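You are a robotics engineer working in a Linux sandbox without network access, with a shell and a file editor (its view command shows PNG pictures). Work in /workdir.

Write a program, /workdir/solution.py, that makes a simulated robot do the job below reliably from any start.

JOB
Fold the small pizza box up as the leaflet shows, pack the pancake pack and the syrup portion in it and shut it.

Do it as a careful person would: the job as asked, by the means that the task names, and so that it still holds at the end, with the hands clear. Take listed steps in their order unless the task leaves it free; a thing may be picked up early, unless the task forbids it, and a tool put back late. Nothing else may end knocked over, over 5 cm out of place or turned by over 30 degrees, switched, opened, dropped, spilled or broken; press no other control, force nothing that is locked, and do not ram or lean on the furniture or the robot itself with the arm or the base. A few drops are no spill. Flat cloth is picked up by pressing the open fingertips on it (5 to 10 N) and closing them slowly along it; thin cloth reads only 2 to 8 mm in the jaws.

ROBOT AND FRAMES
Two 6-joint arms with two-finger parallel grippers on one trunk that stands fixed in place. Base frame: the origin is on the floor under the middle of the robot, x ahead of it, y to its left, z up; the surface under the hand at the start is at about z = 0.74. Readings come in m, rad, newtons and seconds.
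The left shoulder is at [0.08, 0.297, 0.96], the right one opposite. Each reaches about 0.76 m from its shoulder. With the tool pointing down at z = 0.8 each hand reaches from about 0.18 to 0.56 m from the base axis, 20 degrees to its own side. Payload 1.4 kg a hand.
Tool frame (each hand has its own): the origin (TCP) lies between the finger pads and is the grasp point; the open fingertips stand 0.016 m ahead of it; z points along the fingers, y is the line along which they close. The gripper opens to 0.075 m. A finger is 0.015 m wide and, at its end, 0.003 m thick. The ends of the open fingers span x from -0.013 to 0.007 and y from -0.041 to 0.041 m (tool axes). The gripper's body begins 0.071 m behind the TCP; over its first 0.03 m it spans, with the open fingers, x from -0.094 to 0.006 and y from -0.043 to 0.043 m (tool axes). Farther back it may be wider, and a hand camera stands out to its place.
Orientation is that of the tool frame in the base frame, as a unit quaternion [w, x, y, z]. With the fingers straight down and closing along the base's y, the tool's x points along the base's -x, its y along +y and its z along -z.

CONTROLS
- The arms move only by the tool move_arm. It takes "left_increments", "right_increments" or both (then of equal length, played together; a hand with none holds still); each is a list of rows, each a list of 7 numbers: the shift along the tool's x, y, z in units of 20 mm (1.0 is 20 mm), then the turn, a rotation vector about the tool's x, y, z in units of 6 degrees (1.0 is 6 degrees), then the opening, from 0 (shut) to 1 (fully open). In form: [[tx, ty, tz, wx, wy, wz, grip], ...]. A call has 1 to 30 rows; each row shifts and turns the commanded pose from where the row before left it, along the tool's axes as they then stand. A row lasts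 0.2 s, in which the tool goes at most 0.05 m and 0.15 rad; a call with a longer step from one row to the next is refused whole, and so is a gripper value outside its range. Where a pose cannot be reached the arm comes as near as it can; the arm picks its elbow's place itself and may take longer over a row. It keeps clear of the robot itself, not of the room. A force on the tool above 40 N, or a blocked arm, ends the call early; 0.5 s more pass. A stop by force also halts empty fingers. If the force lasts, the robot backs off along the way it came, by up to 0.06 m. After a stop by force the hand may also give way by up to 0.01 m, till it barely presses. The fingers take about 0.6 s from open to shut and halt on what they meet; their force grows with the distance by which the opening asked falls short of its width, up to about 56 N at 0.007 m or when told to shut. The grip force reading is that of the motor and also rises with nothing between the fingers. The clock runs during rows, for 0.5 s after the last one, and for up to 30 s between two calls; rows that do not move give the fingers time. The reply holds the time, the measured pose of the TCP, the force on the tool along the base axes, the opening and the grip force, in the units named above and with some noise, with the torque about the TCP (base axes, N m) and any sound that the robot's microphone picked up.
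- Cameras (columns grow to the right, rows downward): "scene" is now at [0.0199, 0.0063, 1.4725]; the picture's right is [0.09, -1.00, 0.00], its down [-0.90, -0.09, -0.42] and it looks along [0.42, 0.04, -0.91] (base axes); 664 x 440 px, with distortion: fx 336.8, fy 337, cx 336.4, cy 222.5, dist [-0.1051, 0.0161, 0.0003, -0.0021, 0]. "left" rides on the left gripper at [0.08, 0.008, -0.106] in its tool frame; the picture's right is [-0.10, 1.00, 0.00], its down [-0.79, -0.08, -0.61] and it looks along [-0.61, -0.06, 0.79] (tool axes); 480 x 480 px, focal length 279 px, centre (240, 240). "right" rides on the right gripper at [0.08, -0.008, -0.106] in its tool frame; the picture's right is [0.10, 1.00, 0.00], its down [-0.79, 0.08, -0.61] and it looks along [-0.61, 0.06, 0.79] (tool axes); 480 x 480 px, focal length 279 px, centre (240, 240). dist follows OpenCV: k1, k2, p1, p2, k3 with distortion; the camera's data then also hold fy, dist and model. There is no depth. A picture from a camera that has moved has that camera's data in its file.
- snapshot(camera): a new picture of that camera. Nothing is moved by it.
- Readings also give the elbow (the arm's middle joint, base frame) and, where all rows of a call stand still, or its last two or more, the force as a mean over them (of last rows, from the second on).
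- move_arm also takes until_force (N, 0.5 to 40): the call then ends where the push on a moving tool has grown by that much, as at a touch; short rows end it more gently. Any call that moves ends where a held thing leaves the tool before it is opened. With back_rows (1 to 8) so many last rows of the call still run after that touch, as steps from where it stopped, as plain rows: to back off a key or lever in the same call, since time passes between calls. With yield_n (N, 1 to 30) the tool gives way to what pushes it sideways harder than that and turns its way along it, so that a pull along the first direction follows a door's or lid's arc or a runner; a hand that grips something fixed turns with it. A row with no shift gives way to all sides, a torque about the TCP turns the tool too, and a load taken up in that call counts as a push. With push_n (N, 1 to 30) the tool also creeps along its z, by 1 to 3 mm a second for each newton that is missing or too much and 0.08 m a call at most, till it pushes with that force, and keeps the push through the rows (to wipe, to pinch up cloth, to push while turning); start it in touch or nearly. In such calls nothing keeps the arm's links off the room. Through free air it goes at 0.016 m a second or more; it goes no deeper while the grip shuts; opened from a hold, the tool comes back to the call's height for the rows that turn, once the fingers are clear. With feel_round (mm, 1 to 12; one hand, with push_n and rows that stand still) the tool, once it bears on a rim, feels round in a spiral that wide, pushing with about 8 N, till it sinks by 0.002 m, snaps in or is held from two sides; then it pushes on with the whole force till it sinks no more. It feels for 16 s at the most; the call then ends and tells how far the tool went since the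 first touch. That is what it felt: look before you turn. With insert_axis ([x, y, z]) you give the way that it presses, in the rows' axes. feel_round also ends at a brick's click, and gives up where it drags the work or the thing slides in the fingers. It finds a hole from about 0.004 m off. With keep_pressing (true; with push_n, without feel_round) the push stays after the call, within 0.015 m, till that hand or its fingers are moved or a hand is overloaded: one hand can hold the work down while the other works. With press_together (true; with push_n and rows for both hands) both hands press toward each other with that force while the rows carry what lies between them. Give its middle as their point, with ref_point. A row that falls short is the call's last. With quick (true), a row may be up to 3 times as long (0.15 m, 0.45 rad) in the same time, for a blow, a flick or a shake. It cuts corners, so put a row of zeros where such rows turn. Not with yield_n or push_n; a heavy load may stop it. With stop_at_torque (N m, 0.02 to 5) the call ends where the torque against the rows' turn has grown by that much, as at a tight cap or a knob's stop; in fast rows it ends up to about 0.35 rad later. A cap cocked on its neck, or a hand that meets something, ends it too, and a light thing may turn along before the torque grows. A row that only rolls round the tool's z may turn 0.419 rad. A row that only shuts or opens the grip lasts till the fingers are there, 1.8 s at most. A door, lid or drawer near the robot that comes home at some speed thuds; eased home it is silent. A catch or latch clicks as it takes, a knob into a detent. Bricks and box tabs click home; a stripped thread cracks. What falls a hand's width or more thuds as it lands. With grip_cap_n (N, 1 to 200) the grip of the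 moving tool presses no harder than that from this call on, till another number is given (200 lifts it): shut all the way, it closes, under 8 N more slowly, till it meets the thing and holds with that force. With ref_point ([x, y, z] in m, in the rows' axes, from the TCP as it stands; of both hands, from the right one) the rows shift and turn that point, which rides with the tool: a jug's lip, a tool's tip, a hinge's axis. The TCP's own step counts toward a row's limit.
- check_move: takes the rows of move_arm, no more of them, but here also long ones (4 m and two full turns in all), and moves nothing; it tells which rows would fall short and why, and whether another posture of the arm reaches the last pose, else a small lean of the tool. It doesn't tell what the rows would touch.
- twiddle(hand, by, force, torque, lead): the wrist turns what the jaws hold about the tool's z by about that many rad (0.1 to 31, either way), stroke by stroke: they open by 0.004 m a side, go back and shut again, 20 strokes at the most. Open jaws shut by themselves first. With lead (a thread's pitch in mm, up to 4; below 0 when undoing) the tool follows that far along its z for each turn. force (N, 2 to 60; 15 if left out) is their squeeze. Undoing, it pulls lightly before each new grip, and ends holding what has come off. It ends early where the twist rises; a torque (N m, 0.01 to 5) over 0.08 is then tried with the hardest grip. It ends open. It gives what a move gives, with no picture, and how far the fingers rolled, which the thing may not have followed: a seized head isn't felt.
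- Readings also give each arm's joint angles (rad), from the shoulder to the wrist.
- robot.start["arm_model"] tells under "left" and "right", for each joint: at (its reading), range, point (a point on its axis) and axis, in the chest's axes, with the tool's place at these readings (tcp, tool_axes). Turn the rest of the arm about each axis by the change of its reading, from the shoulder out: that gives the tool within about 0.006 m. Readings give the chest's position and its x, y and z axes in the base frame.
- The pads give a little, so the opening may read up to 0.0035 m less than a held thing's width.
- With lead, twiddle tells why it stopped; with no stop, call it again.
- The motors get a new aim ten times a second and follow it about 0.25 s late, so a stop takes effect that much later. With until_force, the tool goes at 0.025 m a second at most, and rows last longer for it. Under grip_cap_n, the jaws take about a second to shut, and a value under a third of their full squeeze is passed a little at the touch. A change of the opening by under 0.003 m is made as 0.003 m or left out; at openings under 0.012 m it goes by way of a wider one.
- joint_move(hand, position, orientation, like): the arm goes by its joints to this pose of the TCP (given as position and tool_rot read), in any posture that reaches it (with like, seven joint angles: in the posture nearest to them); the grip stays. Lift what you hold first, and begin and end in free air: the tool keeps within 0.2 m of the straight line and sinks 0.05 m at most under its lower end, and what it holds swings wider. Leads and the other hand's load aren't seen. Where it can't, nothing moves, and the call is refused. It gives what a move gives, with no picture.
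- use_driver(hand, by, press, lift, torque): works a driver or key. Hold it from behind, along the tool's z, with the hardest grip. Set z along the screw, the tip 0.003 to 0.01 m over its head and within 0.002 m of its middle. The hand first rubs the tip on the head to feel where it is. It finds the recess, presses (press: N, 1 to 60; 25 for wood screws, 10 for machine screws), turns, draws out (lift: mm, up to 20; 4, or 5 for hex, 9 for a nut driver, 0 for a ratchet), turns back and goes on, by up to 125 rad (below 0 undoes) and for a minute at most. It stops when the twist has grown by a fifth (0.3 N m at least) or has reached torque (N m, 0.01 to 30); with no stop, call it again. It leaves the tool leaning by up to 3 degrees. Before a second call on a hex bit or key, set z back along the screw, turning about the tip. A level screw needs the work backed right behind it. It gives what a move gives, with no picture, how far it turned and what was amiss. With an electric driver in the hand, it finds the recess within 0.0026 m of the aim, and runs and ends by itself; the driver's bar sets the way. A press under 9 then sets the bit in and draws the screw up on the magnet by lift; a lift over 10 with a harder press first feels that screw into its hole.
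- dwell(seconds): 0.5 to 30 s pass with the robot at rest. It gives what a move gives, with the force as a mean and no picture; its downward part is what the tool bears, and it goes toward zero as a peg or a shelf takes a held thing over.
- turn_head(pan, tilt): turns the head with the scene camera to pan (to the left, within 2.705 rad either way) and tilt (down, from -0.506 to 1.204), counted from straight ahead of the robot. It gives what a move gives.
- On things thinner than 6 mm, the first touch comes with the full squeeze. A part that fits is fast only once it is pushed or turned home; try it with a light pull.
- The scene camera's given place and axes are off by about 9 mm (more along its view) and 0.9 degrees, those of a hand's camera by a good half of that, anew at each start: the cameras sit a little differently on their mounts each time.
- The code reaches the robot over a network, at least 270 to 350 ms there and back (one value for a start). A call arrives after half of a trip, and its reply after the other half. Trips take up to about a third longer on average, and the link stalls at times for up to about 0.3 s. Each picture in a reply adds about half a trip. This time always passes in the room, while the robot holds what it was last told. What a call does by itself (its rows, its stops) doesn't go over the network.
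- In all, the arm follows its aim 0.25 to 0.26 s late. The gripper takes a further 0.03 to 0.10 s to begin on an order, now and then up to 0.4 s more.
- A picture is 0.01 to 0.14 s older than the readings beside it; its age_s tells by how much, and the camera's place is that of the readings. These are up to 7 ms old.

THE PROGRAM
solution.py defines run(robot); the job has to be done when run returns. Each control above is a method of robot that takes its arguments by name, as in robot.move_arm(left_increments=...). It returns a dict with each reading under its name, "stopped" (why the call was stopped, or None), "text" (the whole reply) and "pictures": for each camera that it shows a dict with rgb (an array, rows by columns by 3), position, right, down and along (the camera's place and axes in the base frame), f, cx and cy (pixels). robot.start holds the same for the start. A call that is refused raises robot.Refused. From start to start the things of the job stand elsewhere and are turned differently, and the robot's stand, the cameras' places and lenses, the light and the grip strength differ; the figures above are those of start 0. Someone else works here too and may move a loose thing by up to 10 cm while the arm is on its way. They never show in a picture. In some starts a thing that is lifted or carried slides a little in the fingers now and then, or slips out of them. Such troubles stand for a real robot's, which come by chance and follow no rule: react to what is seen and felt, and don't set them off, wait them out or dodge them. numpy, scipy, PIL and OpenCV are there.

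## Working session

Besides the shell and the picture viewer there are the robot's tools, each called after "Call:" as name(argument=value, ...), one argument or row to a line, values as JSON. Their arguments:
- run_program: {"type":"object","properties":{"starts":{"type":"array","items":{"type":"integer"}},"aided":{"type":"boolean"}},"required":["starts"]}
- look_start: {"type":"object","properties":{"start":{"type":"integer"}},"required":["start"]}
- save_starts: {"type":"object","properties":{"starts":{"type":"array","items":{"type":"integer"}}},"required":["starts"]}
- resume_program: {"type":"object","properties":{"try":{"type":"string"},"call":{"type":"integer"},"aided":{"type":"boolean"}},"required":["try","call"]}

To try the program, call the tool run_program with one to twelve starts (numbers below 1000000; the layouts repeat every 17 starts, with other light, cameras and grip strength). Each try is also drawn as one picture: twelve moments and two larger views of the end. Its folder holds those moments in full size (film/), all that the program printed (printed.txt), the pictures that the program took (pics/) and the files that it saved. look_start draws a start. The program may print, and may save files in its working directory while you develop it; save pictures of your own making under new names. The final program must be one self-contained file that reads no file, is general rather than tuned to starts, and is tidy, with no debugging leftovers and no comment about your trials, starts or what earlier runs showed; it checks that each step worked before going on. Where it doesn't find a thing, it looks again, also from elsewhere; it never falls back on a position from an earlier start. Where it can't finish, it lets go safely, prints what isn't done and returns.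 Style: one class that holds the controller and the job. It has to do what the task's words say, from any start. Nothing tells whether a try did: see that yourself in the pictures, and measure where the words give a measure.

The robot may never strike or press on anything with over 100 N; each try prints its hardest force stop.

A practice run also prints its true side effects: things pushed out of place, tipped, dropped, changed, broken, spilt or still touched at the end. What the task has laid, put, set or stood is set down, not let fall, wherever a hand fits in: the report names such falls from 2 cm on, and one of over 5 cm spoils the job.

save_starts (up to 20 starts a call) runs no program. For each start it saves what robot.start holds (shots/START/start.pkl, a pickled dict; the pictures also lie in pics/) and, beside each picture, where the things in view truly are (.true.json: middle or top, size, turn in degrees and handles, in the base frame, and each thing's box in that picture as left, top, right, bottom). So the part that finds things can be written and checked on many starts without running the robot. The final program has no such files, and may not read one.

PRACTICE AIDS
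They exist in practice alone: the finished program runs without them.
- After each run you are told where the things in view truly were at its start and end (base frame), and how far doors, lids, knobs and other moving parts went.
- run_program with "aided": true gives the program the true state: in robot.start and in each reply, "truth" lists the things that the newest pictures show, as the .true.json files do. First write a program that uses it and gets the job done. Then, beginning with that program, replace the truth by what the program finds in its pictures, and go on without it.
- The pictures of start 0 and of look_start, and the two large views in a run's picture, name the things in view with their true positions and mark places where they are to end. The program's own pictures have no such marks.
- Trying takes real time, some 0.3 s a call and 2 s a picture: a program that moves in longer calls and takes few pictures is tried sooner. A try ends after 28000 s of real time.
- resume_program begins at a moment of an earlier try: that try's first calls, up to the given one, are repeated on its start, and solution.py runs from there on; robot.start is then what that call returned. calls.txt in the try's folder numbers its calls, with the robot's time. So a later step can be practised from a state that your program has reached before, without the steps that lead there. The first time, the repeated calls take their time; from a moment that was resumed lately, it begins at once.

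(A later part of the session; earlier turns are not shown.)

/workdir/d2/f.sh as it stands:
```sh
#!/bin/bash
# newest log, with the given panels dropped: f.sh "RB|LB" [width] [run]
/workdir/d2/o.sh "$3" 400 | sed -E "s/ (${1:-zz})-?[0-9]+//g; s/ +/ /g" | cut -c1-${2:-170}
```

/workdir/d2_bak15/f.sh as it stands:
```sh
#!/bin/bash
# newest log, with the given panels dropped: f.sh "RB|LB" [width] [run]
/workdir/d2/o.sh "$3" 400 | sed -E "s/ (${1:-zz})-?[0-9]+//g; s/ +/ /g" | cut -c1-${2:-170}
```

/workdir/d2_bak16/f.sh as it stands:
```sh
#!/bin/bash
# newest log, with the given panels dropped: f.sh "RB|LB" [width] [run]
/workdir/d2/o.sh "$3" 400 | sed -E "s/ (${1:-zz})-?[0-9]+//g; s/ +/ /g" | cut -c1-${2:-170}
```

```bash
cd /workdir; wc -l d2/*.py; ls; cat tmp/f.sh; cat tmp/s.sh; cat tmp/dg.py
```

```text
   143 d2/a_geom.py
    80 d2/b_path.py
    13 d2/blk.py
    48 d2/c_card.py
   291 d2/c_vision.py
   277 d2/c_ways.py
   221 d2/d_ctl.py
     3 d2/e1.py
     3 d2/e2.py
     5 d2/e3.py
   224 d2/e_see.py
   149 d2/f_plan.py
   484 d2/g_job.py
    13 d2/lg.py
    11 d2/m.py
    18 d2/ovl.py
    98 d2/y_dev.py
    22 d2/zoff.py
  2103 total
d2
d2_bak14
d2_bak15
d2_bak16
d2_ctx9
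dev
pics
runs
shots
solution.py
start0
tmp
#!/bin/bash
# compact log of the late steps
grep -vE "^travel" runs/$1/out.txt | sed -E 's/RS(8[7-9]|9[0-2]) LS(8[7-9]|9[0-2]) RF(8[7-9]|9[0-2]) LF(8[7-9]|9[0-2]) //; s/FW(89|90|91) WT[0-9]+ IW(9[0-9]|10[0-9]) //; s/RB(8[4-9]|90) LB(8[4-9]|90) //' | cut -c1-${2:-190}
#!/bin/bash
# summary of a run
for d in runs/$1_start*; do echo "$d: $(grep -E "==|MISHAP|UNFIN|Error|Refused|END" $d/out.txt | sed -E 's/ *# == .* ([0-9]+)$/@\1/; s/ *# MISHAP (.*)/[\1]/; s/END robot//' | tr '\n' ' ' | cut -c1-600)"; done
import sys,time
exec(open('/workdir/d2/zoff.py').read())
def load(run,n):
    l=[l for l in pickle.load(open('/workdir/runs/%s/log.pkl'%run,'rb')) if l['n']<=n][-1]
    j=offline(15); vars(j).update(pickle.loads(pickle.dumps(l['memo']))); j.reply=l['r']; j.note=lambda *a:print('   #',*a); return j
def where(j):
    mi=mirroring(j.box[1]); A=mi[:,None]*j.box[1]
    return '(%d,%d,%d)'%(*(j.box[0]*mi)[:2],round(np.degrees(np.arctan2(A[1,0],A[0,0]))%360))
def why(j,work,hold):
    o=''; rows_=j.room_for(work)[1]
    for w in work+[hold]*bool(hold):
        m,opt,rows=j.choose(w,rows_ if w is hold else None); r=j.room({w.hand:columns(rows,0)}); o+=' | %s %d %s %s'%(w.hand[0],m,opt,{k[1][:5]:int(v) for k,v in r.items() if v<15})
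    return o+' card %d'%j.card_room(j.box[0][None],j.box[1][None])[0]
def tryplace(j,*jobs,enough=12):
    b=j.box; f=j.better_place(jobs,enough)
    if f: j.box=f[1][-1],turn(Z,f[2][-1])@j.box[1]
    for job in jobs: print('  ',where(j),why(j,*job))
    j.box=b
```

```bash
cd /workdir; cat d2/a_geom.py d2/b_path.py d2/c_card.py
```

```text
"""Folds a small pizza box, packs it and shuts it. Lengths are in mm, angles in degrees unless named rad."""
import collections
import contextlib
import itertools
import re

import cv2
import numpy as np
from scipy.optimize import least_squares
from scipy.sparse import coo_matrix
from scipy.sparse.csgraph import dijkstra
from scipy.spatial import cKDTree
from scipy.spatial.transform import Rotation

X, Y, Z = np.eye(3)
TABLE = 740.0


def vec(*v):
    return np.array(v, float)


def unit(v):
    return v / (np.linalg.norm(v, axis=-1, keepdims=True) + 1e-12)


def expm(rad):
    return Rotation.from_rotvec(np.reshape(rad, (-1, 3))).as_matrix().reshape(*np.shape(rad), 3)


def logm(R):
    return Rotation.from_matrix(R).as_rotvec()


def turn(axis, deg):
    return expm(np.multiply.outer(np.radians(deg), axis))


def wrap(deg):
    return (deg + 180) % 360 - 180


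def down(heading, pitch=0, roll=0):
    """Tool axes with the fingers down, leaning by pitch toward heading and by roll to its left."""
    return turn(Z, heading) @ turn(Y, -pitch) @ turn(X, roll) @ np.diag([-1.0, 1, -1])


def apply(R, v):
    return (R @ v[..., None])[..., 0]


# ---- The arms. Joint angles are counted from: upper arm upright, forearm and tool straight ahead.
FOOT = {"left": vec(60, 300, 960), "right": vec(60, -300, 960)}
SHOULDER, UPPER, FORE, WRIST = vec(20, 0, 0), vec(0, 0, 264), vec(245, 0, 60), vec(74, 0, 0)
HAND = vec(44, 0, 182.3)  # from the wrist to between the fingertips, in tool axes
TIP = vec(0, 0, 16)  # from the TCP to the same place
TOOL_AHEAD = np.array([[0.0, 0, 1], [0, 1, 0], [-1, 0, 0]])
LIMITS = np.radians([[-145, -88, -88, -88, -88, -118], [145, 118, 85, 88, 88, 118]])
STIFFNESS = vec(80, 80, 80, 10, 10, 10) * 1000  # N mm per rad
# Spheres round the arm: link (upper arm, forearm, wrist, hand from the fingertips), centre, radius.
# The first ones are the hand as the robot sees it when it keeps clear of itself, the last ones the hand as it is.
HULL = np.array([
    (3, -51, 0, -143, 33), (3, -25, 0, -88, 51), (3, -81, 55, -86, 9), (3, -81, -55, -86, 9), (3, 76, 0, -140, 20),
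    (3, -11, 27, -37, 19), (3, -11, -27, -37, 19),
    (0, 0, 0, 60, 48), (0, 0, 0, 160, 48), (0, 4, 0, 278, 61), (1, 32, 0, 54, 45), (1, 101, 0, 53, 48), (1, 182, 0, 67, 57),
    (1, 242, 0, 60, 50), (2, 34, 0, 10, 40), (2, 62, 0, 56, 46), (2, 55, 0, 8, 46),
    (3, -46, 0, -150, 35), (3, -48, 0, -112, 32), (3, -90, 30, -104, 18), (3, -90, -30, -104, 18),
    (3, -45, 32, -102, 15), (3, -45, -32, -102, 15), (3, -5, 32, -100, 13), (3, -5, -32, -100, 13),
    (3, 88, 0, -131, 25), (3, 40, 0, -142, 12), (3, -20, 0, -68, 20)], float)
GUARDED, SOLID = slice(0, 17), slice(7, None)
FINGERS = np.array([(0, 1, -6, 7), (-6, 4, -28, 11), (-14, 8, -52, 16), (-42, 16, -84, 12)], float)  # from the jaw's face
RADII = np.r_[HULL[:, 4], FINGERS[:, 3], FINGERS[:, 3]]


def forward(hand, q):
    """Places and axes of the four links, and the joints' points and axes, for joint angles q (rad)."""
    about = lambda axis, i: expm(q[..., i, None] * axis)
    trunk = about(Z, 0)
    upper = trunk @ about(Y, 1)
    fore = upper @ about(Y, 2)
    wrist = fore @ about(Y, 3)
    tool = wrist @ about(Z, 4) @ about(X, 5) @ TOOL_AHEAD
    p1 = FOOT[hand] + trunk @ SHOULDER
    p2 = p1 + upper @ UPPER
    p3 = p2 + fore @ FORE
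    p4 = p3 + wrist @ WRIST
    links = [(p1, upper), (p2, fore), (p3, wrist), (p4 + tool @ HAND, tool)]
    points = np.stack([FOOT[hand] + 0 * p1, p1, p2, p3, p4, p4], -2)
    axes = np.stack([trunk[..., 2]] + [trunk[..., 1]] * 3 + [wrist[..., 2], tool[..., 2]], -2)
    return links, points, axes


def inverse(hand, p, R):
    """Joint angles (rad) for a fingertip pose, and how many mm the stretched arm has to spare."""
    w = p - R @ HAND - FOOT[hand]
    q1 = np.arctan2(w[..., 1], w[..., 0])
    M = expm(-q1[..., None] * Z) @ R @ TOOL_AHEAD.T
    pitch = np.arctan2(-M[..., 2, 0], M[..., 0, 0])
    r = np.hypot(w[..., 0], w[..., 1]) - SHOULDER[0] - WRIST[0] * np.cos(pitch)
    z = w[..., 2] + WRIST[0] * np.sin(pitch)
    a, b, d = UPPER[2], np.linalg.norm(FORE), np.hypot(r, z)
    q2 = np.arctan2(r, z) - np.arccos(np.clip((a * a + d * d - b * b) / (2 * a * d), -1, 1))
    q3 = np.arccos(np.clip((d * d - a * a - b * b) / (2 * a * b), -1, 1)) - np.arctan2(FORE[0], FORE[2])
    q5, q6 = np.arcsin(np.clip(M[..., 1, 0], -1, 1)), np.arctan2(-M[..., 1, 2], M[..., 1, 1])
    return np.stack([q1, q2, q3, pitch - q2 - q3, q5, q6], -1), a + b - d


def wound_up(hand, q, wrench):
    """The joint angles to command so that the soft arm, held at q, bears on the work with this force and moment."""
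    (*_, (tip, _)), points, axes = forward(hand, q)
    return q + (apply(np.cross(axes, tip[..., None, :] - points), wrench[..., :3]) + apply(axes, wrench[..., 3:])) / STIFFNESS


def hull(hand, p, R, width):
    """The centres of the spheres round the arm and its fingers."""
    links = forward(hand, inverse(hand, p, R)[0])[0][:3] + [(p, R)]
    balls = [links[int(s[0])][0] + links[int(s[0])][1] @ s[1:4] for s in HULL]
    balls += [p + R @ (s[:3] * (1, side, 1)) + R[..., 1] * side * np.asarray(width)[..., None] / 2 for side in (1, -1) for s in FINGERS]
    return np.stack(balls, -2)


# An arm's flaws are the shifts of its foot, its joints' readings (rad) and its fingertips. Besides, it leans and sags.
USUAL_FLAWS = {hand: np.r_[2, -2 * side, -0.8, np.radians([0, -0.5, 0.55, 0, 0, 0]), 0, 0, 0] for hand, side in (("left", 1), ("right", -1))}
LEAN, SAG = turn(Y, -0.88), np.radians([0, 0.25, 0.05, 0.53, 0.64, 1.72]) / 1000


def sag(hand, q):
    (*_, (p, R)), points, axes = forward(hand, q)
    return SAG * (np.cross((p + R @ vec(-30, 0, -110))[..., None, :] - points, -9.81 * Z) * axes).sum(-1)


def true_pose(hand, flaws, p, R):
    """Where the fingertips truly are when they are read at this pose."""
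    q = inverse(hand, p, R)[0]
    p, R = forward(hand, q + flaws[3:9] + sag(hand, q))[0][3]
    return FOOT[hand] + flaws[:3] + (p + R @ flaws[9:] - FOOT[hand]) @ LEAN.T, LEAN @ R


def motor_angles(hand, flaws, p, R):
    """The joint readings at which the fingertips truly have this pose, and the reach to spare."""
    R = LEAN.T @ R
    q, spare = inverse(hand, FOOT[hand] + (p - FOOT[hand] - flaws[:3]) @ LEAN - R @ flaws[9:], R)
    return q - flaws[3:9] - sag(hand, q), spare

def step(p=None, R=None, **more):
    """A waypoint: the point `at` of the tool goes to p (or by `by`), bearing on the work with F and M."""
    return {k: v for k, v in dict(more, p=p, R=R).items() if v is not None}


def mirroring(axes):
    return vec(1, np.sign(np.linalg.det(axes)), 1)


def sample(start, steps, frame):
    """Rows (fingertip place, axes, wrench, opening) in the room for waypoints in a frame, which may be a mirrored one."""
    origin, axes = frame
    p, R, wrench, width = start
    rows, mirror = [], mirroring(axes)
    for s in steps:
        at = mirror * s.get("at", 0)
        R1 = axes @ s["R"] * mirror if "R" in s else R
        a = p + R @ at
        b = origin + axes @ s["p"] if "p" in s else a + axes @ s.get("by", 0 * X)
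        force = axes @ s.get("F", 0 * X)
        wrench1 = np.r_[force, np.cross(R1 @ at, force) + mirror[1] * axes @ s.get("M", 0 * X)]
        width, spin = s.get("width", width), logm(R.T @ R1)
        n = s.get("rows") or int(np.ceil(max(1, np.linalg.norm(b - a) / s.get("speed", 40), np.linalg.norm(spin) / 0.12,
                                             np.linalg.norm(force - wrench[:3]) / 4)))
        share = np.arange(1, n + 1)[:, None] / n
        for u, Q in zip(share, R @ expm(share * spin)):
            rows.append((a + (b - a) * u - Q @ at, Q, wrench + (wrench1 - wrench) * u, width))
        p, R, wrench, width = rows[-1]
    return rows


def columns(rows, n, which=range(4)):
    """Rows as arrays, the last one repeated till there are n."""
    return [np.array([row[i] for row in rows + rows[-1:] * (n - len(rows))]) for i in which]


def extremes(rows, n=9):
    """The few rows that differ most from each other."""
    marks = np.array([np.r_[p, 200 * R[:, 2], 100 * R[:, 1], 5 * wrench[:3]] for p, R, wrench, _ in rows])
    chosen, gaps = [], np.linalg.norm(marks - marks.mean(0), axis=1)
    for _ in range(min(n, len(rows))):
        chosen.append(gaps.argmax())
        gaps = np.linalg.norm(marks[:, None] - marks[chosen], axis=2).min(1)
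    return [rows[i] for i in chosen]


def hinge(out, angle):
    """Direction along a panel that has risen by angle from pointing `out`, and its upper face's normal."""
    c, s = np.cos(np.radians(angle)), np.sin(np.radians(angle))
    return out * c + Z * s, Z * c - out * s


ROOM = (0 * X, np.eye(3))
TABLE_TOP = (vec(420, 0, TABLE), np.eye(3))
HANDS = ("left", "right")
OPEN = 75.0
TRAY_GRIP, SOFT_GRIP = 20, 5  # newtons
# The sides from which a hand's camera is aimed at things: swing, pitch and roll.
VIEWPOINTS = (0, 10, 0), (60, 10, 0), (35, 28, -25), (0, 10, -35), (-60, 10, 0), (-35, 28, 25), (0, 10, 35), (0, -15, 0), (0, 35, 0)
INSET = 19  # how far inside a crease a finger pins the card
AJAR = 24  # how far the lid may lean over the tray with its wings still clear of the sides


# A manoeuvre: the hand that does it, a function that gives the parts of its path, that function's choices of arguments,
# and how many of the parts are done while the other hand holds the box (None for all).
Way = collections.namedtuple("Way", "hand make options held", defaults=[None])


def product(*choices):
    return list(itertools.product(*choices))


class Mishap(Exception):
    """A step went wrong and may be tried again."""


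class Unfinished(Exception):
    """The job cannot go on."""


# ---- The blank. Its frame has x toward the right side, y toward the lid and z up from the table.
def mirrored(points):
    return [(-x, y) for x, y in reversed(points)]


def symmetric(points):
    return points + mirrored(points)


SIDE = [(81.5, -83.2), (132.1, -83.2), (132.1, 83.2), (81.5, 83.2)]
BACK_EAR = [(84.5, 83.2), (130.2, 83.2), (130.2, 123), (120, 142), (84.5, 142)]
FRONT_EAR = [(x, -y) for x, y in reversed(BACK_EAR)]
WING = [(77.2, 144), (88, 147.5), (98, 155), (109, 170), (119.5, 192), (119.5, 277), (77.2, 293)]
# For each panel: the one it hangs on, a point of its crease, the way it points when flat, and its outline.
PANELS = {
    "floor": (None, None, None, symmetric([(81.5, -86.5), (81.5, 86.5)])),
    "RS": ("floor", (81.5, 0), X, SIDE), "LS": ("floor", (-81.5, 0), -X, mirrored(SIDE)),
    "RF": ("RS", (0, -83.2), -Y, FRONT_EAR), "LF": ("LS", (0, -83.2), -Y, mirrored(FRONT_EAR)),
    "RB": ("RS", (0, 83.2), Y, BACK_EAR), "LB": ("LS", (0, 83.2), Y, mirrored(BACK_EAR)),
    "FW": ("floor", (0, -86.5), -Y, symmetric([(82.5, -137.5), (82.5, -86.5)])),
    "WT": ("FW", (0, -137.5), -Y, symmetric([(78.5, -144.4), (78.5, -137.5)])),
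    "IW": ("WT", (0, -144.4), -Y, symmetric([(27, -192.4), (28, -195.4), (60, -195.4), (61.5, -192.4), (75.5, -192.4), (78.5, -144.4)])),
    "BW": ("floor", (0, 86.5), Y, symmetric([(81.5, 86.5), (81.5, 137.6)])),
    "LID": ("BW", (0, 137.6), Y, symmetric([(77.2, 137.6), (77.2, 300.7)])),
    "RW": ("LID", (77.2, 0), X, WING), "LW": ("LID", (-77.2, 0), -X, mirrored(WING)),
    "FL": ("LID", (0, 300.7), Y, symmetric([(71, 300.7), (60, 343)]))}


def placements(angle, box):
    """Where each panel's flat coordinates go, as a shift and a rotation, for these crease angles."""
    placed = {"floor": box}
    for name, (parent, point, out, _) in PANELS.items():
        if parent:
            (t, R), p, Q = placed[parent], vec(*point, 1.5), turn(np.cross(out, Z), angle[name])
            placed[name] = t + R @ (p - Q @ p), R @ Q
    return placed


def scatter(outline, gap=14):
    """Points all over a convex outline."""
    corners = np.c_[outline, np.full(len(outline), 1.5)]
    rim = np.concatenate([np.linspace(a, b, 2 + int(np.linalg.norm(b - a) / gap))[:-1] for a, b in zip(corners, np.roll(corners, -1, 0))])
    grid = np.mgrid[-140:140:2 * gap, -200:350:2 * gap, 1.5:2].reshape(3, -1).T
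    return np.r_[rim, [p for p in grid if cv2.pointPolygonTest(np.float32(outline), p[:2], False) > 0] or rim[:1]]


CARD = {name: scatter(panel[3]) for name, panel in PANELS.items()}
```

```bash
cd /workdir; cat d2/c_ways.py
```

```text
# ---- Paths of the fingertips, in the box's frame. Most come in parts, between which the job checks how things stand.
def pin(p, R, press, width=0):
    """The fingertips come down on the card and hold it on the table."""
    return [step(p + 60 * Z, R, width=width), step(p + 12 * Z, speed=25), step(p, speed=5), step(F=-6 * Z), step(F=-press * Z)]


UNPIN = [step(F=-6 * Z), step(rows=2), step(by=15 * Z, speed=8), step(by=60 * Z)]


def prise(crease, out, length, R0, start, inset):
    """One finger pins the card inside the crease, the other nips the panel's edge and the hand rolls it up.

    On the way the inner finger slides into the crease, where the rising panel stops it.
    """
    axis, inner = np.cross(out, Z), -np.sign(R0[:, 1] @ out) * Y / 2
    spot, force = crease - inset * out + 3 * Z, -5 * out - 20 * Z
    flat, wide, span = turn(axis, -3.5) @ R0, min(OPEN, inset + length + 10), inset + length * np.cos(np.radians(start))
    plant = [step(spot + 45 * Z + 12 * out, flat, width=wide, at=inner * wide), step(spot + 10 * Z, at=inner * wide, speed=15),
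             step(spot, at=inner * wide, speed=5), step(F=-6 * Z, at=inner * wide * 0.7), step(F=-20 * Z, at=inner * wide * 0.8),
             step(spot, F=force, M=-250 * axis, at=inner * span, width=0, rows=6)]
    roll = []
    for tilt in np.r_[-3.5:6:1.6, 6:50 - start / 2:2.4]:
        slid, ease = np.clip((tilt - 8) / 22, 0, 1), np.clip((tilt - 25) / 25, 0, 1)
        roll.append(step(spot + slid * (inset - 2) * out, turn(axis, tilt) @ R0, F=force + ease * (2 * out + 4 * Z),
                         M=axis * min(300, 12 * tilt), at=inner * (span - slid * inset), rows=1))
    leave = [step(spot, F=-10 * Z, at=inner * wide, width=wide, rows=3), step(spot, flat, F=-5 * Z, at=inner * wide),
             step(), step(by=14 * Z, speed=10), step(by=31 * Z)]
    return plant, roll, leave


def clamp(crease, out, length, R0, start, tilt):
    """The outer finger goes down beside the raised edge; the jaws shut and rise till they hold the panel's faces."""
    axis, outer = np.cross(out, Z), np.sign(R0[:, 1] @ out) * Y / 2
    along = -hinge(out, 90 - tilt)[0]
    edge = lambda angle: crease + 1.5 * Z + length * hinge(out, angle)[0] - 1.5 * hinge(out, angle)[1]
    depth = min(22, (edge(start)[2] - 2) / -along[2])
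    span = lambda angle: (3 + depth * np.cos(np.radians(angle + tilt))) / np.sin(np.radians(angle + tilt))
    tip, clear = edge(start) + depth * along, (12 - depth * along @ out) * out
    wide = min(OPEN, span(start) + 14 + clear @ out)
    path = [step(tip + clear + 45 * Z, turn(axis, -tilt) @ R0, width=wide, at=outer * wide),
            step(tip + clear + 8 * Z, at=outer * wide, speed=15), step(tip + clear, at=outer * wide, speed=5),
            step(tip, at=outer * wide, speed=8), step(tip, at=outer * span(start), width=span(start), rows=4)]
    for angle in np.linspace(start, 90 - tilt, 12)[1:]:
        path.append(step(edge(angle) + depth * along, at=outer * span(angle), width=span(angle) * (span(angle) > 12),
                         F=-3 * Z, M=axis * min(150, 7 * (angle - start)), rows=1))
    return path + [step(F=-3 * Z, M=axis * 150, width=0, rows=4)], length - depth


def between(start, end):
    """Angles from just after start to end, some 6 degrees apart."""
    return np.linspace(start, end, 2 + int(np.abs(np.subtract(end, start)).max() / 6))[1:]


def swing(crease, out, radius, R0, start, end, rest):
    """Turns a panel that is held by its faces about its crease, and eases it back to where it will stay."""
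    axis = np.cross(out, Z)
    held = lambda angle, strain, rows=1: step(crease + 1.5 * Z + radius * hinge(out, angle)[0], turn(axis, angle - 90) @ R0,
                                              F=-(3 + 5 * strain) * Z, M=axis * 500 * strain, rows=rows)
    return ([held(a, a / end) for a in between(start, end)] + [held(end, 1, 2)]
            + [held(a, (a - rest) / (end - rest)) for a in between(end, rest)])


def twist(foot, up, along, inward, radius, depth, flip, lean, start, end, moment):
    """Takes a flap from the end of its crease and twists it. The flap points `along` at 0 and `inward` at 90."""
    axis = np.cross(along, inward)
    fingers = -up * np.cos(np.radians(lean)) - along * np.sin(np.radians(lean))
    R0 = np.c_[np.cross(flip * inward, fingers), flip * inward, fingers]
    held = lambda a, **more: step(foot + turn(axis, a) @ along * radius, turn(axis, a) @ R0, **more)
    first = held(start)
    take = [step(first["p"] - first["R"][:, 2] * (depth + 18), first["R"], width=36), dict(first, speed=15), step(width=0, rows=4)]
    fold = [held(a, M=axis * moment * min(1, (a - start) / 30), rows=1) for a in between(start, end)] + [step(M=axis * moment, rows=3)]
    leave = [held(a, rows=1) for a in between(end, max(start, 0.6 * end))]
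    return take, fold + leave, [step(width=26, rows=3), step(by=-leave[-1]["R"][:, 2] * (depth + 18), speed=20)]


def on_front(wall, bend, reach, off=0):
    """The point `reach` along the inner wall and `off` its outer face, for the front wall's angle and the bend at its top."""
    along, inward = hinge(-Y, wall + bend)
    top = vec(0, -86.5, 1.5) + 51 * hinge(-Y, wall)[0] + 6.9 * hinge(-Y, wall + np.interp(bend, (0, 64, 140, 180), (0, 16, 16, 55)))[0]
    return top + reach * along - off * inward


def on_side(name, angle, y, lean, radius=31, **more):
    """The fingertips astride a side wall, leaning toward the front."""
    out = X if name == "RS" else -X
    R = turn(np.cross(out, Z), angle - 90) @ down(-90 * np.sign(lean), abs(lean))
    return step(81.5 * out + vec(0, y, 1.5) + radius * hinge(out, angle)[0], R, **more)


def side_grip(name, angle, y, lean):
    """Takes a side wall by its faces, and lets go of it."""
    if angle > 55:
        take = [on_side(name, angle, y, lean, 85, width=36), on_side(name, angle, y, lean, speed=15), step(width=0, rows=5)]
        return take, [step(rows=2), step(width=36, rows=3), step(by=60 * Z)]
    out = X if name == "RS" else -X
    return clamp(81.5 * out + y * Y, out, 51, down(-90 * np.sign(lean), abs(lean)), max(17, angle), 20)[0], [step(rows=2), step(width=60, rows=3), step(by=60 * Z)]


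def roll_over(wall0, bend0, side0, x=39.0, near=33):
    """One finger rolls the inner wall over the ears. The other first holds a side upright, then backs the front wall."""
    inner = -Y / 2

    def touch(wall, bend, radius, off, width, tilt, lean, spin=0, push=0, press=0, **more):
        R = turn(X, lean) @ turn(Y, tilt) @ down(-90 - spin)
        inward = hinge(-Y, wall + bend)[1]
        corner = 7 * R[:, 0] * np.clip(5 * R[:, 0] @ inward, -1, 1)
        clear = off + 1.5 + max(0, 6 * (R @ inner) @ inward)
        return step(x * X + on_front(wall, bend, radius, clear) - corner, R, at=inner * width, width=width, F=push * inward - press * X, **more)

    def braced(bend, radius, lean, push, rows):
        drop = touch(89, bend, radius, 0, OPEN, 20, lean)["p"][2] - 36
        return touch(89, bend, radius, 0, np.hypot(drop, 44), np.degrees(np.arctan2(drop, 44)), lean, push=push, press=3, rows=rows)

    first = touch(wall0, bend0, near, 18, OPEN, 32, 20)
    push = [dict(first, p=first["p"] + vec(0, -15, 45)), dict(first, speed=15)]
    push += [touch(wall0 + (89 - wall0) * u, bend0 + 12 * u, near, 0, OPEN, 32, 20, push=3 * u, rows=1) for u in np.linspace(0, 1, 8)]
    push = [dict(s, p=s["p"] + X * np.clip(46 / np.tan(np.radians(side0)) - 16, 0, 18)) for s in push]
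    over = [braced(bend0 + 16, near, 20, 4, 7)]
    over += [braced(bend, near + 3 * u, 20 - 20 * u, 5 + 4 * u, 3) for bend, u in zip(np.linspace(bend0 + 30, 140, 6), np.linspace(0, 1, 6))]
    over += [touch(89, 140, 34, 0, 70, 10, 0, push=6, rows=4), touch(89, 140, 34, 0, 70, 28, 0, 88, push=6, rows=14)]
    R = over[-1]["R"]
    over += [step(vec(x, -84, 30), R, width=40, rows=7)]
    return push, over, [step(vec(x, -82, 12), R, width=0, F=-2 * Z, rows=5), step(F=-3 * Z, rows=5)]


def roll_again(wall0, lean, x=39.0):
    """For an inner wall that is bent already, the jaws push the front wall and a side upright across their corner.

    One finger stays on the front wall, and the other one climbs onto the inner wall and folds it down.
    """
    def astride(x, y, width, spin, tilt=0, lean=0, z=31, **more):
        R = turn(Z, -spin) @ turn(X, tilt) @ turn(Y, lean) @ down(-178)
        return step(vec(x, y - 7 * np.sin(np.radians(spin)), z), R, at=Y * width / 2, width=width, **more)

    def corner(wall, width, spin, **more):
        s, c = np.sin(np.radians(spin)), np.cos(np.radians(spin))
        return astride(83 + 7 * c - width * s, -88 - 51 * np.cos(np.radians(wall)), width, spin, lean=lean, **more)

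    first = corner(wall0 - 20, OPEN, 24)
    push = [dict(first, p=first["p"] + vec(32, 0, 55)), dict(first, p=first["p"] + 32 * X, speed=15), corner(wall0, 71, 24, F=-2 * X, speed=10)]
    push += [corner(wall0 + (90 - wall0) * u, 71 - 25 * u, 24 + 34 * u, F=3 * u * Y - 2 * X, rows=2) for u in np.linspace(0, 1, 7)[1:]]
    over = [astride(48, -88, 46 + 16 * u, 58, 36 * u, lean, F=3 * Y, rows=2) for u in (0.25, 0.5, 0.75, 1)]
    over += [astride(x, -88, 50, 0, 38, lean, F=3 * Y, rows=9)]
    over += [astride(x, -88, 50 - 20 * u, 0, 38 - 38 * u, lean + (28 - lean) * u, F=2 * Y - 5 * u * Z, rows=3) for u in np.linspace(0, 1, 6)[1:]]
    return push, over, [step(vec(x, -82, 12), over[-1]["R"], width=0, F=-2 * Z, rows=5), step(F=-3 * Z, rows=5)]


def tray_grip(pitch):
    """Takes the finished front wall between the jaws."""
    return [step(vec(0, -83, 80), down(180, pitch), width=40), step(vec(0, -83, 30), speed=15), step(width=0, rows=6)]


def tuck(pitch):
    """The open fingers push both back ears in and then hold the tray's floor down."""
    return [[step(vec(0, 130, 85), down(90, pitch), width=68), step(vec(0, 130, 18), speed=15), step(vec(0, 75, 14), F=-2 * Y, speed=10),
             step(vec(0, 73, 3), F=-1 * Y, speed=5), step(F=-14 * Z)]]


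UNTUCK = [step(rows=3), step(vec(0, 80, 25), speed=8), step(vec(0, 76, 70), speed=10), step(vec(0, 40, 110))]


def on_lid(wall, lid, s):
    """The point s along the lid, the way along it, and its inner face's normal."""
    up, inward = hinge(Y, wall + lid)
    return vec(0, 86.5, 1.5) + 51.1 * hinge(Y, wall)[0] + s * up, up, inward


def lift_lid(R0, reach):
    """Lifts the lid by the flap in the jaws. A pull keeps it straight, so that it is the back wall's crease that gives."""
    def held(wall, lid, flap, pull):
        p, up, inward = on_lid(wall, lid, 163.1)
        return step(p + reach * hinge(Y, wall + lid + flap)[0], turn(X, wall + lid + flap - 90) @ R0, F=pull * up + inward, rows=1)

    stops = (0, 0, 58, 0), (12, 3, 35, 4), (35, 4, 10, 5), (72, 4, -5, 5), (72, 4, -5, 5), (40, 4, 10, 1), (32, 4, 12, 0)
    return ([held(*stop) for start, end in zip(stops, stops[1:]) for stop in between(start, end)],
            [step(width=40, rows=3), step(by=45 * hinge(Y, 50)[0])])


def bend_flap(wall, lid, start, pitch, end):
    """Takes the flap by its tip and folds it, lowering the lid as the hand tilts."""
    def held(wall, angle, back=0, **more):
        slope = wall + lid + angle
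        return step(on_lid(wall, lid, 163.1)[0] + (22 + back) * hinge(Y, slope)[0], turn(X, slope - 90) @ down(180, pitch), **more)

    take = [held(wall, start, 45, width=44), held(wall, start, speed=15), step(width=0, rows=4)]
    fold = [held(wall, angle, M=X * min(130, 5 * (angle - start)), rows=1) for angle in between(start, end)] + [step(M=130 * X, rows=3)]
    fold += [held(*pair, rows=1) for pair in between((wall, end), (wall - 5, 0.6 * end))]
    return take, fold, [step(width=30, rows=3), held(wall - 5, 0.6 * end, 45, speed=20)]


def shove(pitch, wall, lid):
    """The shut fingers slide down the back of the lid and push the back wall upright."""
    def touch(wall, lid, s, tilt, push=0, speed=15):
        p, _, inward = on_lid(wall, lid, s)
        return step(p - 3 * inward, turn(X, tilt - 90) @ down(180, pitch), width=0, F=push * inward, speed=speed)

    s, low = np.interp(wall + lid, (45, 75), (145, 30)), max(0, 52 - wall - lid)
    first = touch(wall, lid, s, np.clip(wall + lid - 25, 18, 32), speed=10)
    push = [dict(first, p=first["p"] + vec(0, 30, -15 * s / 145)), first, touch(wall + 0.7 * low, lid + 0.3 * low, 0.8 * s, 26, 1),
            touch(wall + low + 4, lid, 15, 30, 1), touch(wall + low + 10, 0, -10, 34, 2), touch(90, 0, -10, 44, 5, 8)]
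    ease = [touch(*stop, speed=20) for stop in ((72, 0, 5, 40), (68, 0, 90, 40), (50, 0, 130, 30), (32, 0, 145, 22))]
    return push, ease + [step(by=40 * Y)]


def fetch(p, heading, goal, facing, pitch, grip):
    """Takes a thing at p by its width and sets it down at the goal."""
    take = [step(p + 70 * Z, down(heading, pitch), width=OPEN), step(p + 25 * Z, speed=20), step(p, speed=8), step(width=0, rows=10)]
    put = [step(goal + 85 * Z, down(facing, pitch), width=0, rows=1), step(goal + 15 * Z, speed=15), step(goal, F=-2 * Z, speed=5), step(F=-3 * Z, rows=2)]
    return take, [step(p + 25 * Z, speed=10), step(p + 85 * Z, speed=25)], put, [step(width=grip + 10, rows=4), step(by=25 * Z, speed=10), step(by=70 * Z)]


def cradle(side, wall, lid, s, lean, roll, rolled=1, gap=0, push=1, squeeze=0, out=0, **more):
    """One finger bears on the back of the lid at s while the other one pushes a wing in."""
    p, up, inward = on_lid(wall, lid, s)
    width, tilt = 33 / np.sin(np.radians(roll)), turn(up, -side * roll * rolled)
    p = p - 4 * inward + side * X * (69 + 3 * side + out - width * np.cos(np.radians(roll)))
    fingers = tilt @ inward * np.cos(np.radians(lean)) - up * np.sin(np.radians(lean))
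    width = min(OPEN, width + gap)
    return step(p, np.c_[np.cross(tilt @ X, fingers), tilt @ X, fingers], width=width, at=-side * Y * width / 2,
                F=push * inward - squeeze * side * X, **more)


def steer_wing(side, lean, roll):
    """Keeps a wing pushed in while the lid comes down between the sides, and lets go of it."""
    at = lambda lid, **more: cradle(side, 90, lid, 128, lean + AJAR - lid, roll, **more)
    return ([at(AJAR, squeeze=2, rows=5), at(AJAR, squeeze=5, rows=3)],
            *([at(lid, squeeze=5, rows=3) for lid in part] for part in ((33, 42, 51), (58, 63))),
            [at(63, gap=30, push=0, rows=4), step(by=vec(20 * side, 20, 50))])


def far_cradle(wall, lid, lean):
    """Raises the lid from behind, with a finger ready beside the far wing."""
    stops = np.linspace((wall, lid, 148, np.clip(112 - wall - lid, 45, 88)), (90, AJAR - 8, 146, 30), 4)
    first = cradle(-1, *stops[0], 24, 0.2, 30, 0)
    rise = [dict(first, p=first["p"] + vec(0, 30, -22)), dict(first, speed=10)]
    rise += [cradle(-1, *stop, 24, 0.2, 30, speed=15) for stop in stops[1:]]
    return rise + [cradle(-1, 90, AJAR, 128, lean, 29, rolled, 30, out=26, speed=10) for rolled in (0.2, 0.9)], *steer_wing(-1, lean, 29)


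def near_cradle(lean):
    first = cradle(1, 90, AJAR, 128, lean, 45, 0.7, 30, 0)
    return [dict(first, p=first["p"] - 30 * on_lid(90, AJAR, 0)[2]), dict(first, speed=10)], *steer_wing(1, lean, 45)


def lip(lid, pitch, gap=0, roll=27, push=0, squeeze=0, **more):
    """One finger bears on the top of the lid while the other one pushes the flap in."""
    p, up, inward = on_lid(90, lid, 163.1)
    width = 60 + min(gap, 15)
    return step(p - 3 * inward + (gap - width + 2) * up, turn(X, roll + lid - 90) @ down(180, pitch), width=width, at=-Y * width / 2,
                F=push * inward + squeeze * Y, **more)


def shut(lid, pitch):
    """Steers the flap behind the front wall, then rolls that finger out while the other one takes the lid home."""
    first = lip(lid, pitch, 36, 19)
    steer = [lip(lid + 1, pitch, push=2, squeeze=2, rows=6), lip(lid + 2, pitch, push=2, squeeze=5, rows=4)]
    steer += [lip(a, pitch, push=2, squeeze=5, rows=3) for a in np.linspace(lid + 2, 83, 5)[1:]]
    home = [lip(85, pitch, push=3, rows=3), lip(86, pitch, 15, 12, 3, rows=4), lip(88, pitch, 15, 0, 2, rows=4)]
    return [dict(first, p=first["p"] + 35 * Z), dict(first, speed=10)], steer, home, [step(rows=2), step(by=50 * Z, speed=10)]


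def reopen(wall, lid, flap, end, pitch):
    """The shut fingers reach under the flap and lift the lid."""
    def under(lid, reach, drop, **more):
        p = on_lid(wall, lid, 163.1)[0] + 42.3 * hinge(Y, wall + lid + flap)[0] + reach * Y - drop * Z
        return step(p - Y * max(0, p[1] + 91) * (p[2] < 60), turn(X, 62) @ down(180, pitch), width=0, **more)

    return [[under(lid, -35, 5), under(lid, 14, 24, speed=10)] + [under(angle, 18, 12, speed=12) for angle in between(lid, end)] + [step(by=-60 * Y, speed=15)]]


def backstop(pitch):
    """The open fingertips stand behind the back wall and take the push on the flap."""
    at = lambda gap, **more: step(vec(0, 93 + gap, 28), down(-90, pitch), width=OPEN, **more)
    return ([at(25), at(2, speed=8)], [at(0, F=-2 * Y, rows=6), at(0, F=-5 * Y, rows=3)], [at(0, rows=3)],
            [at(20, rows=4), step(by=vec(0, 20, 60))])
```

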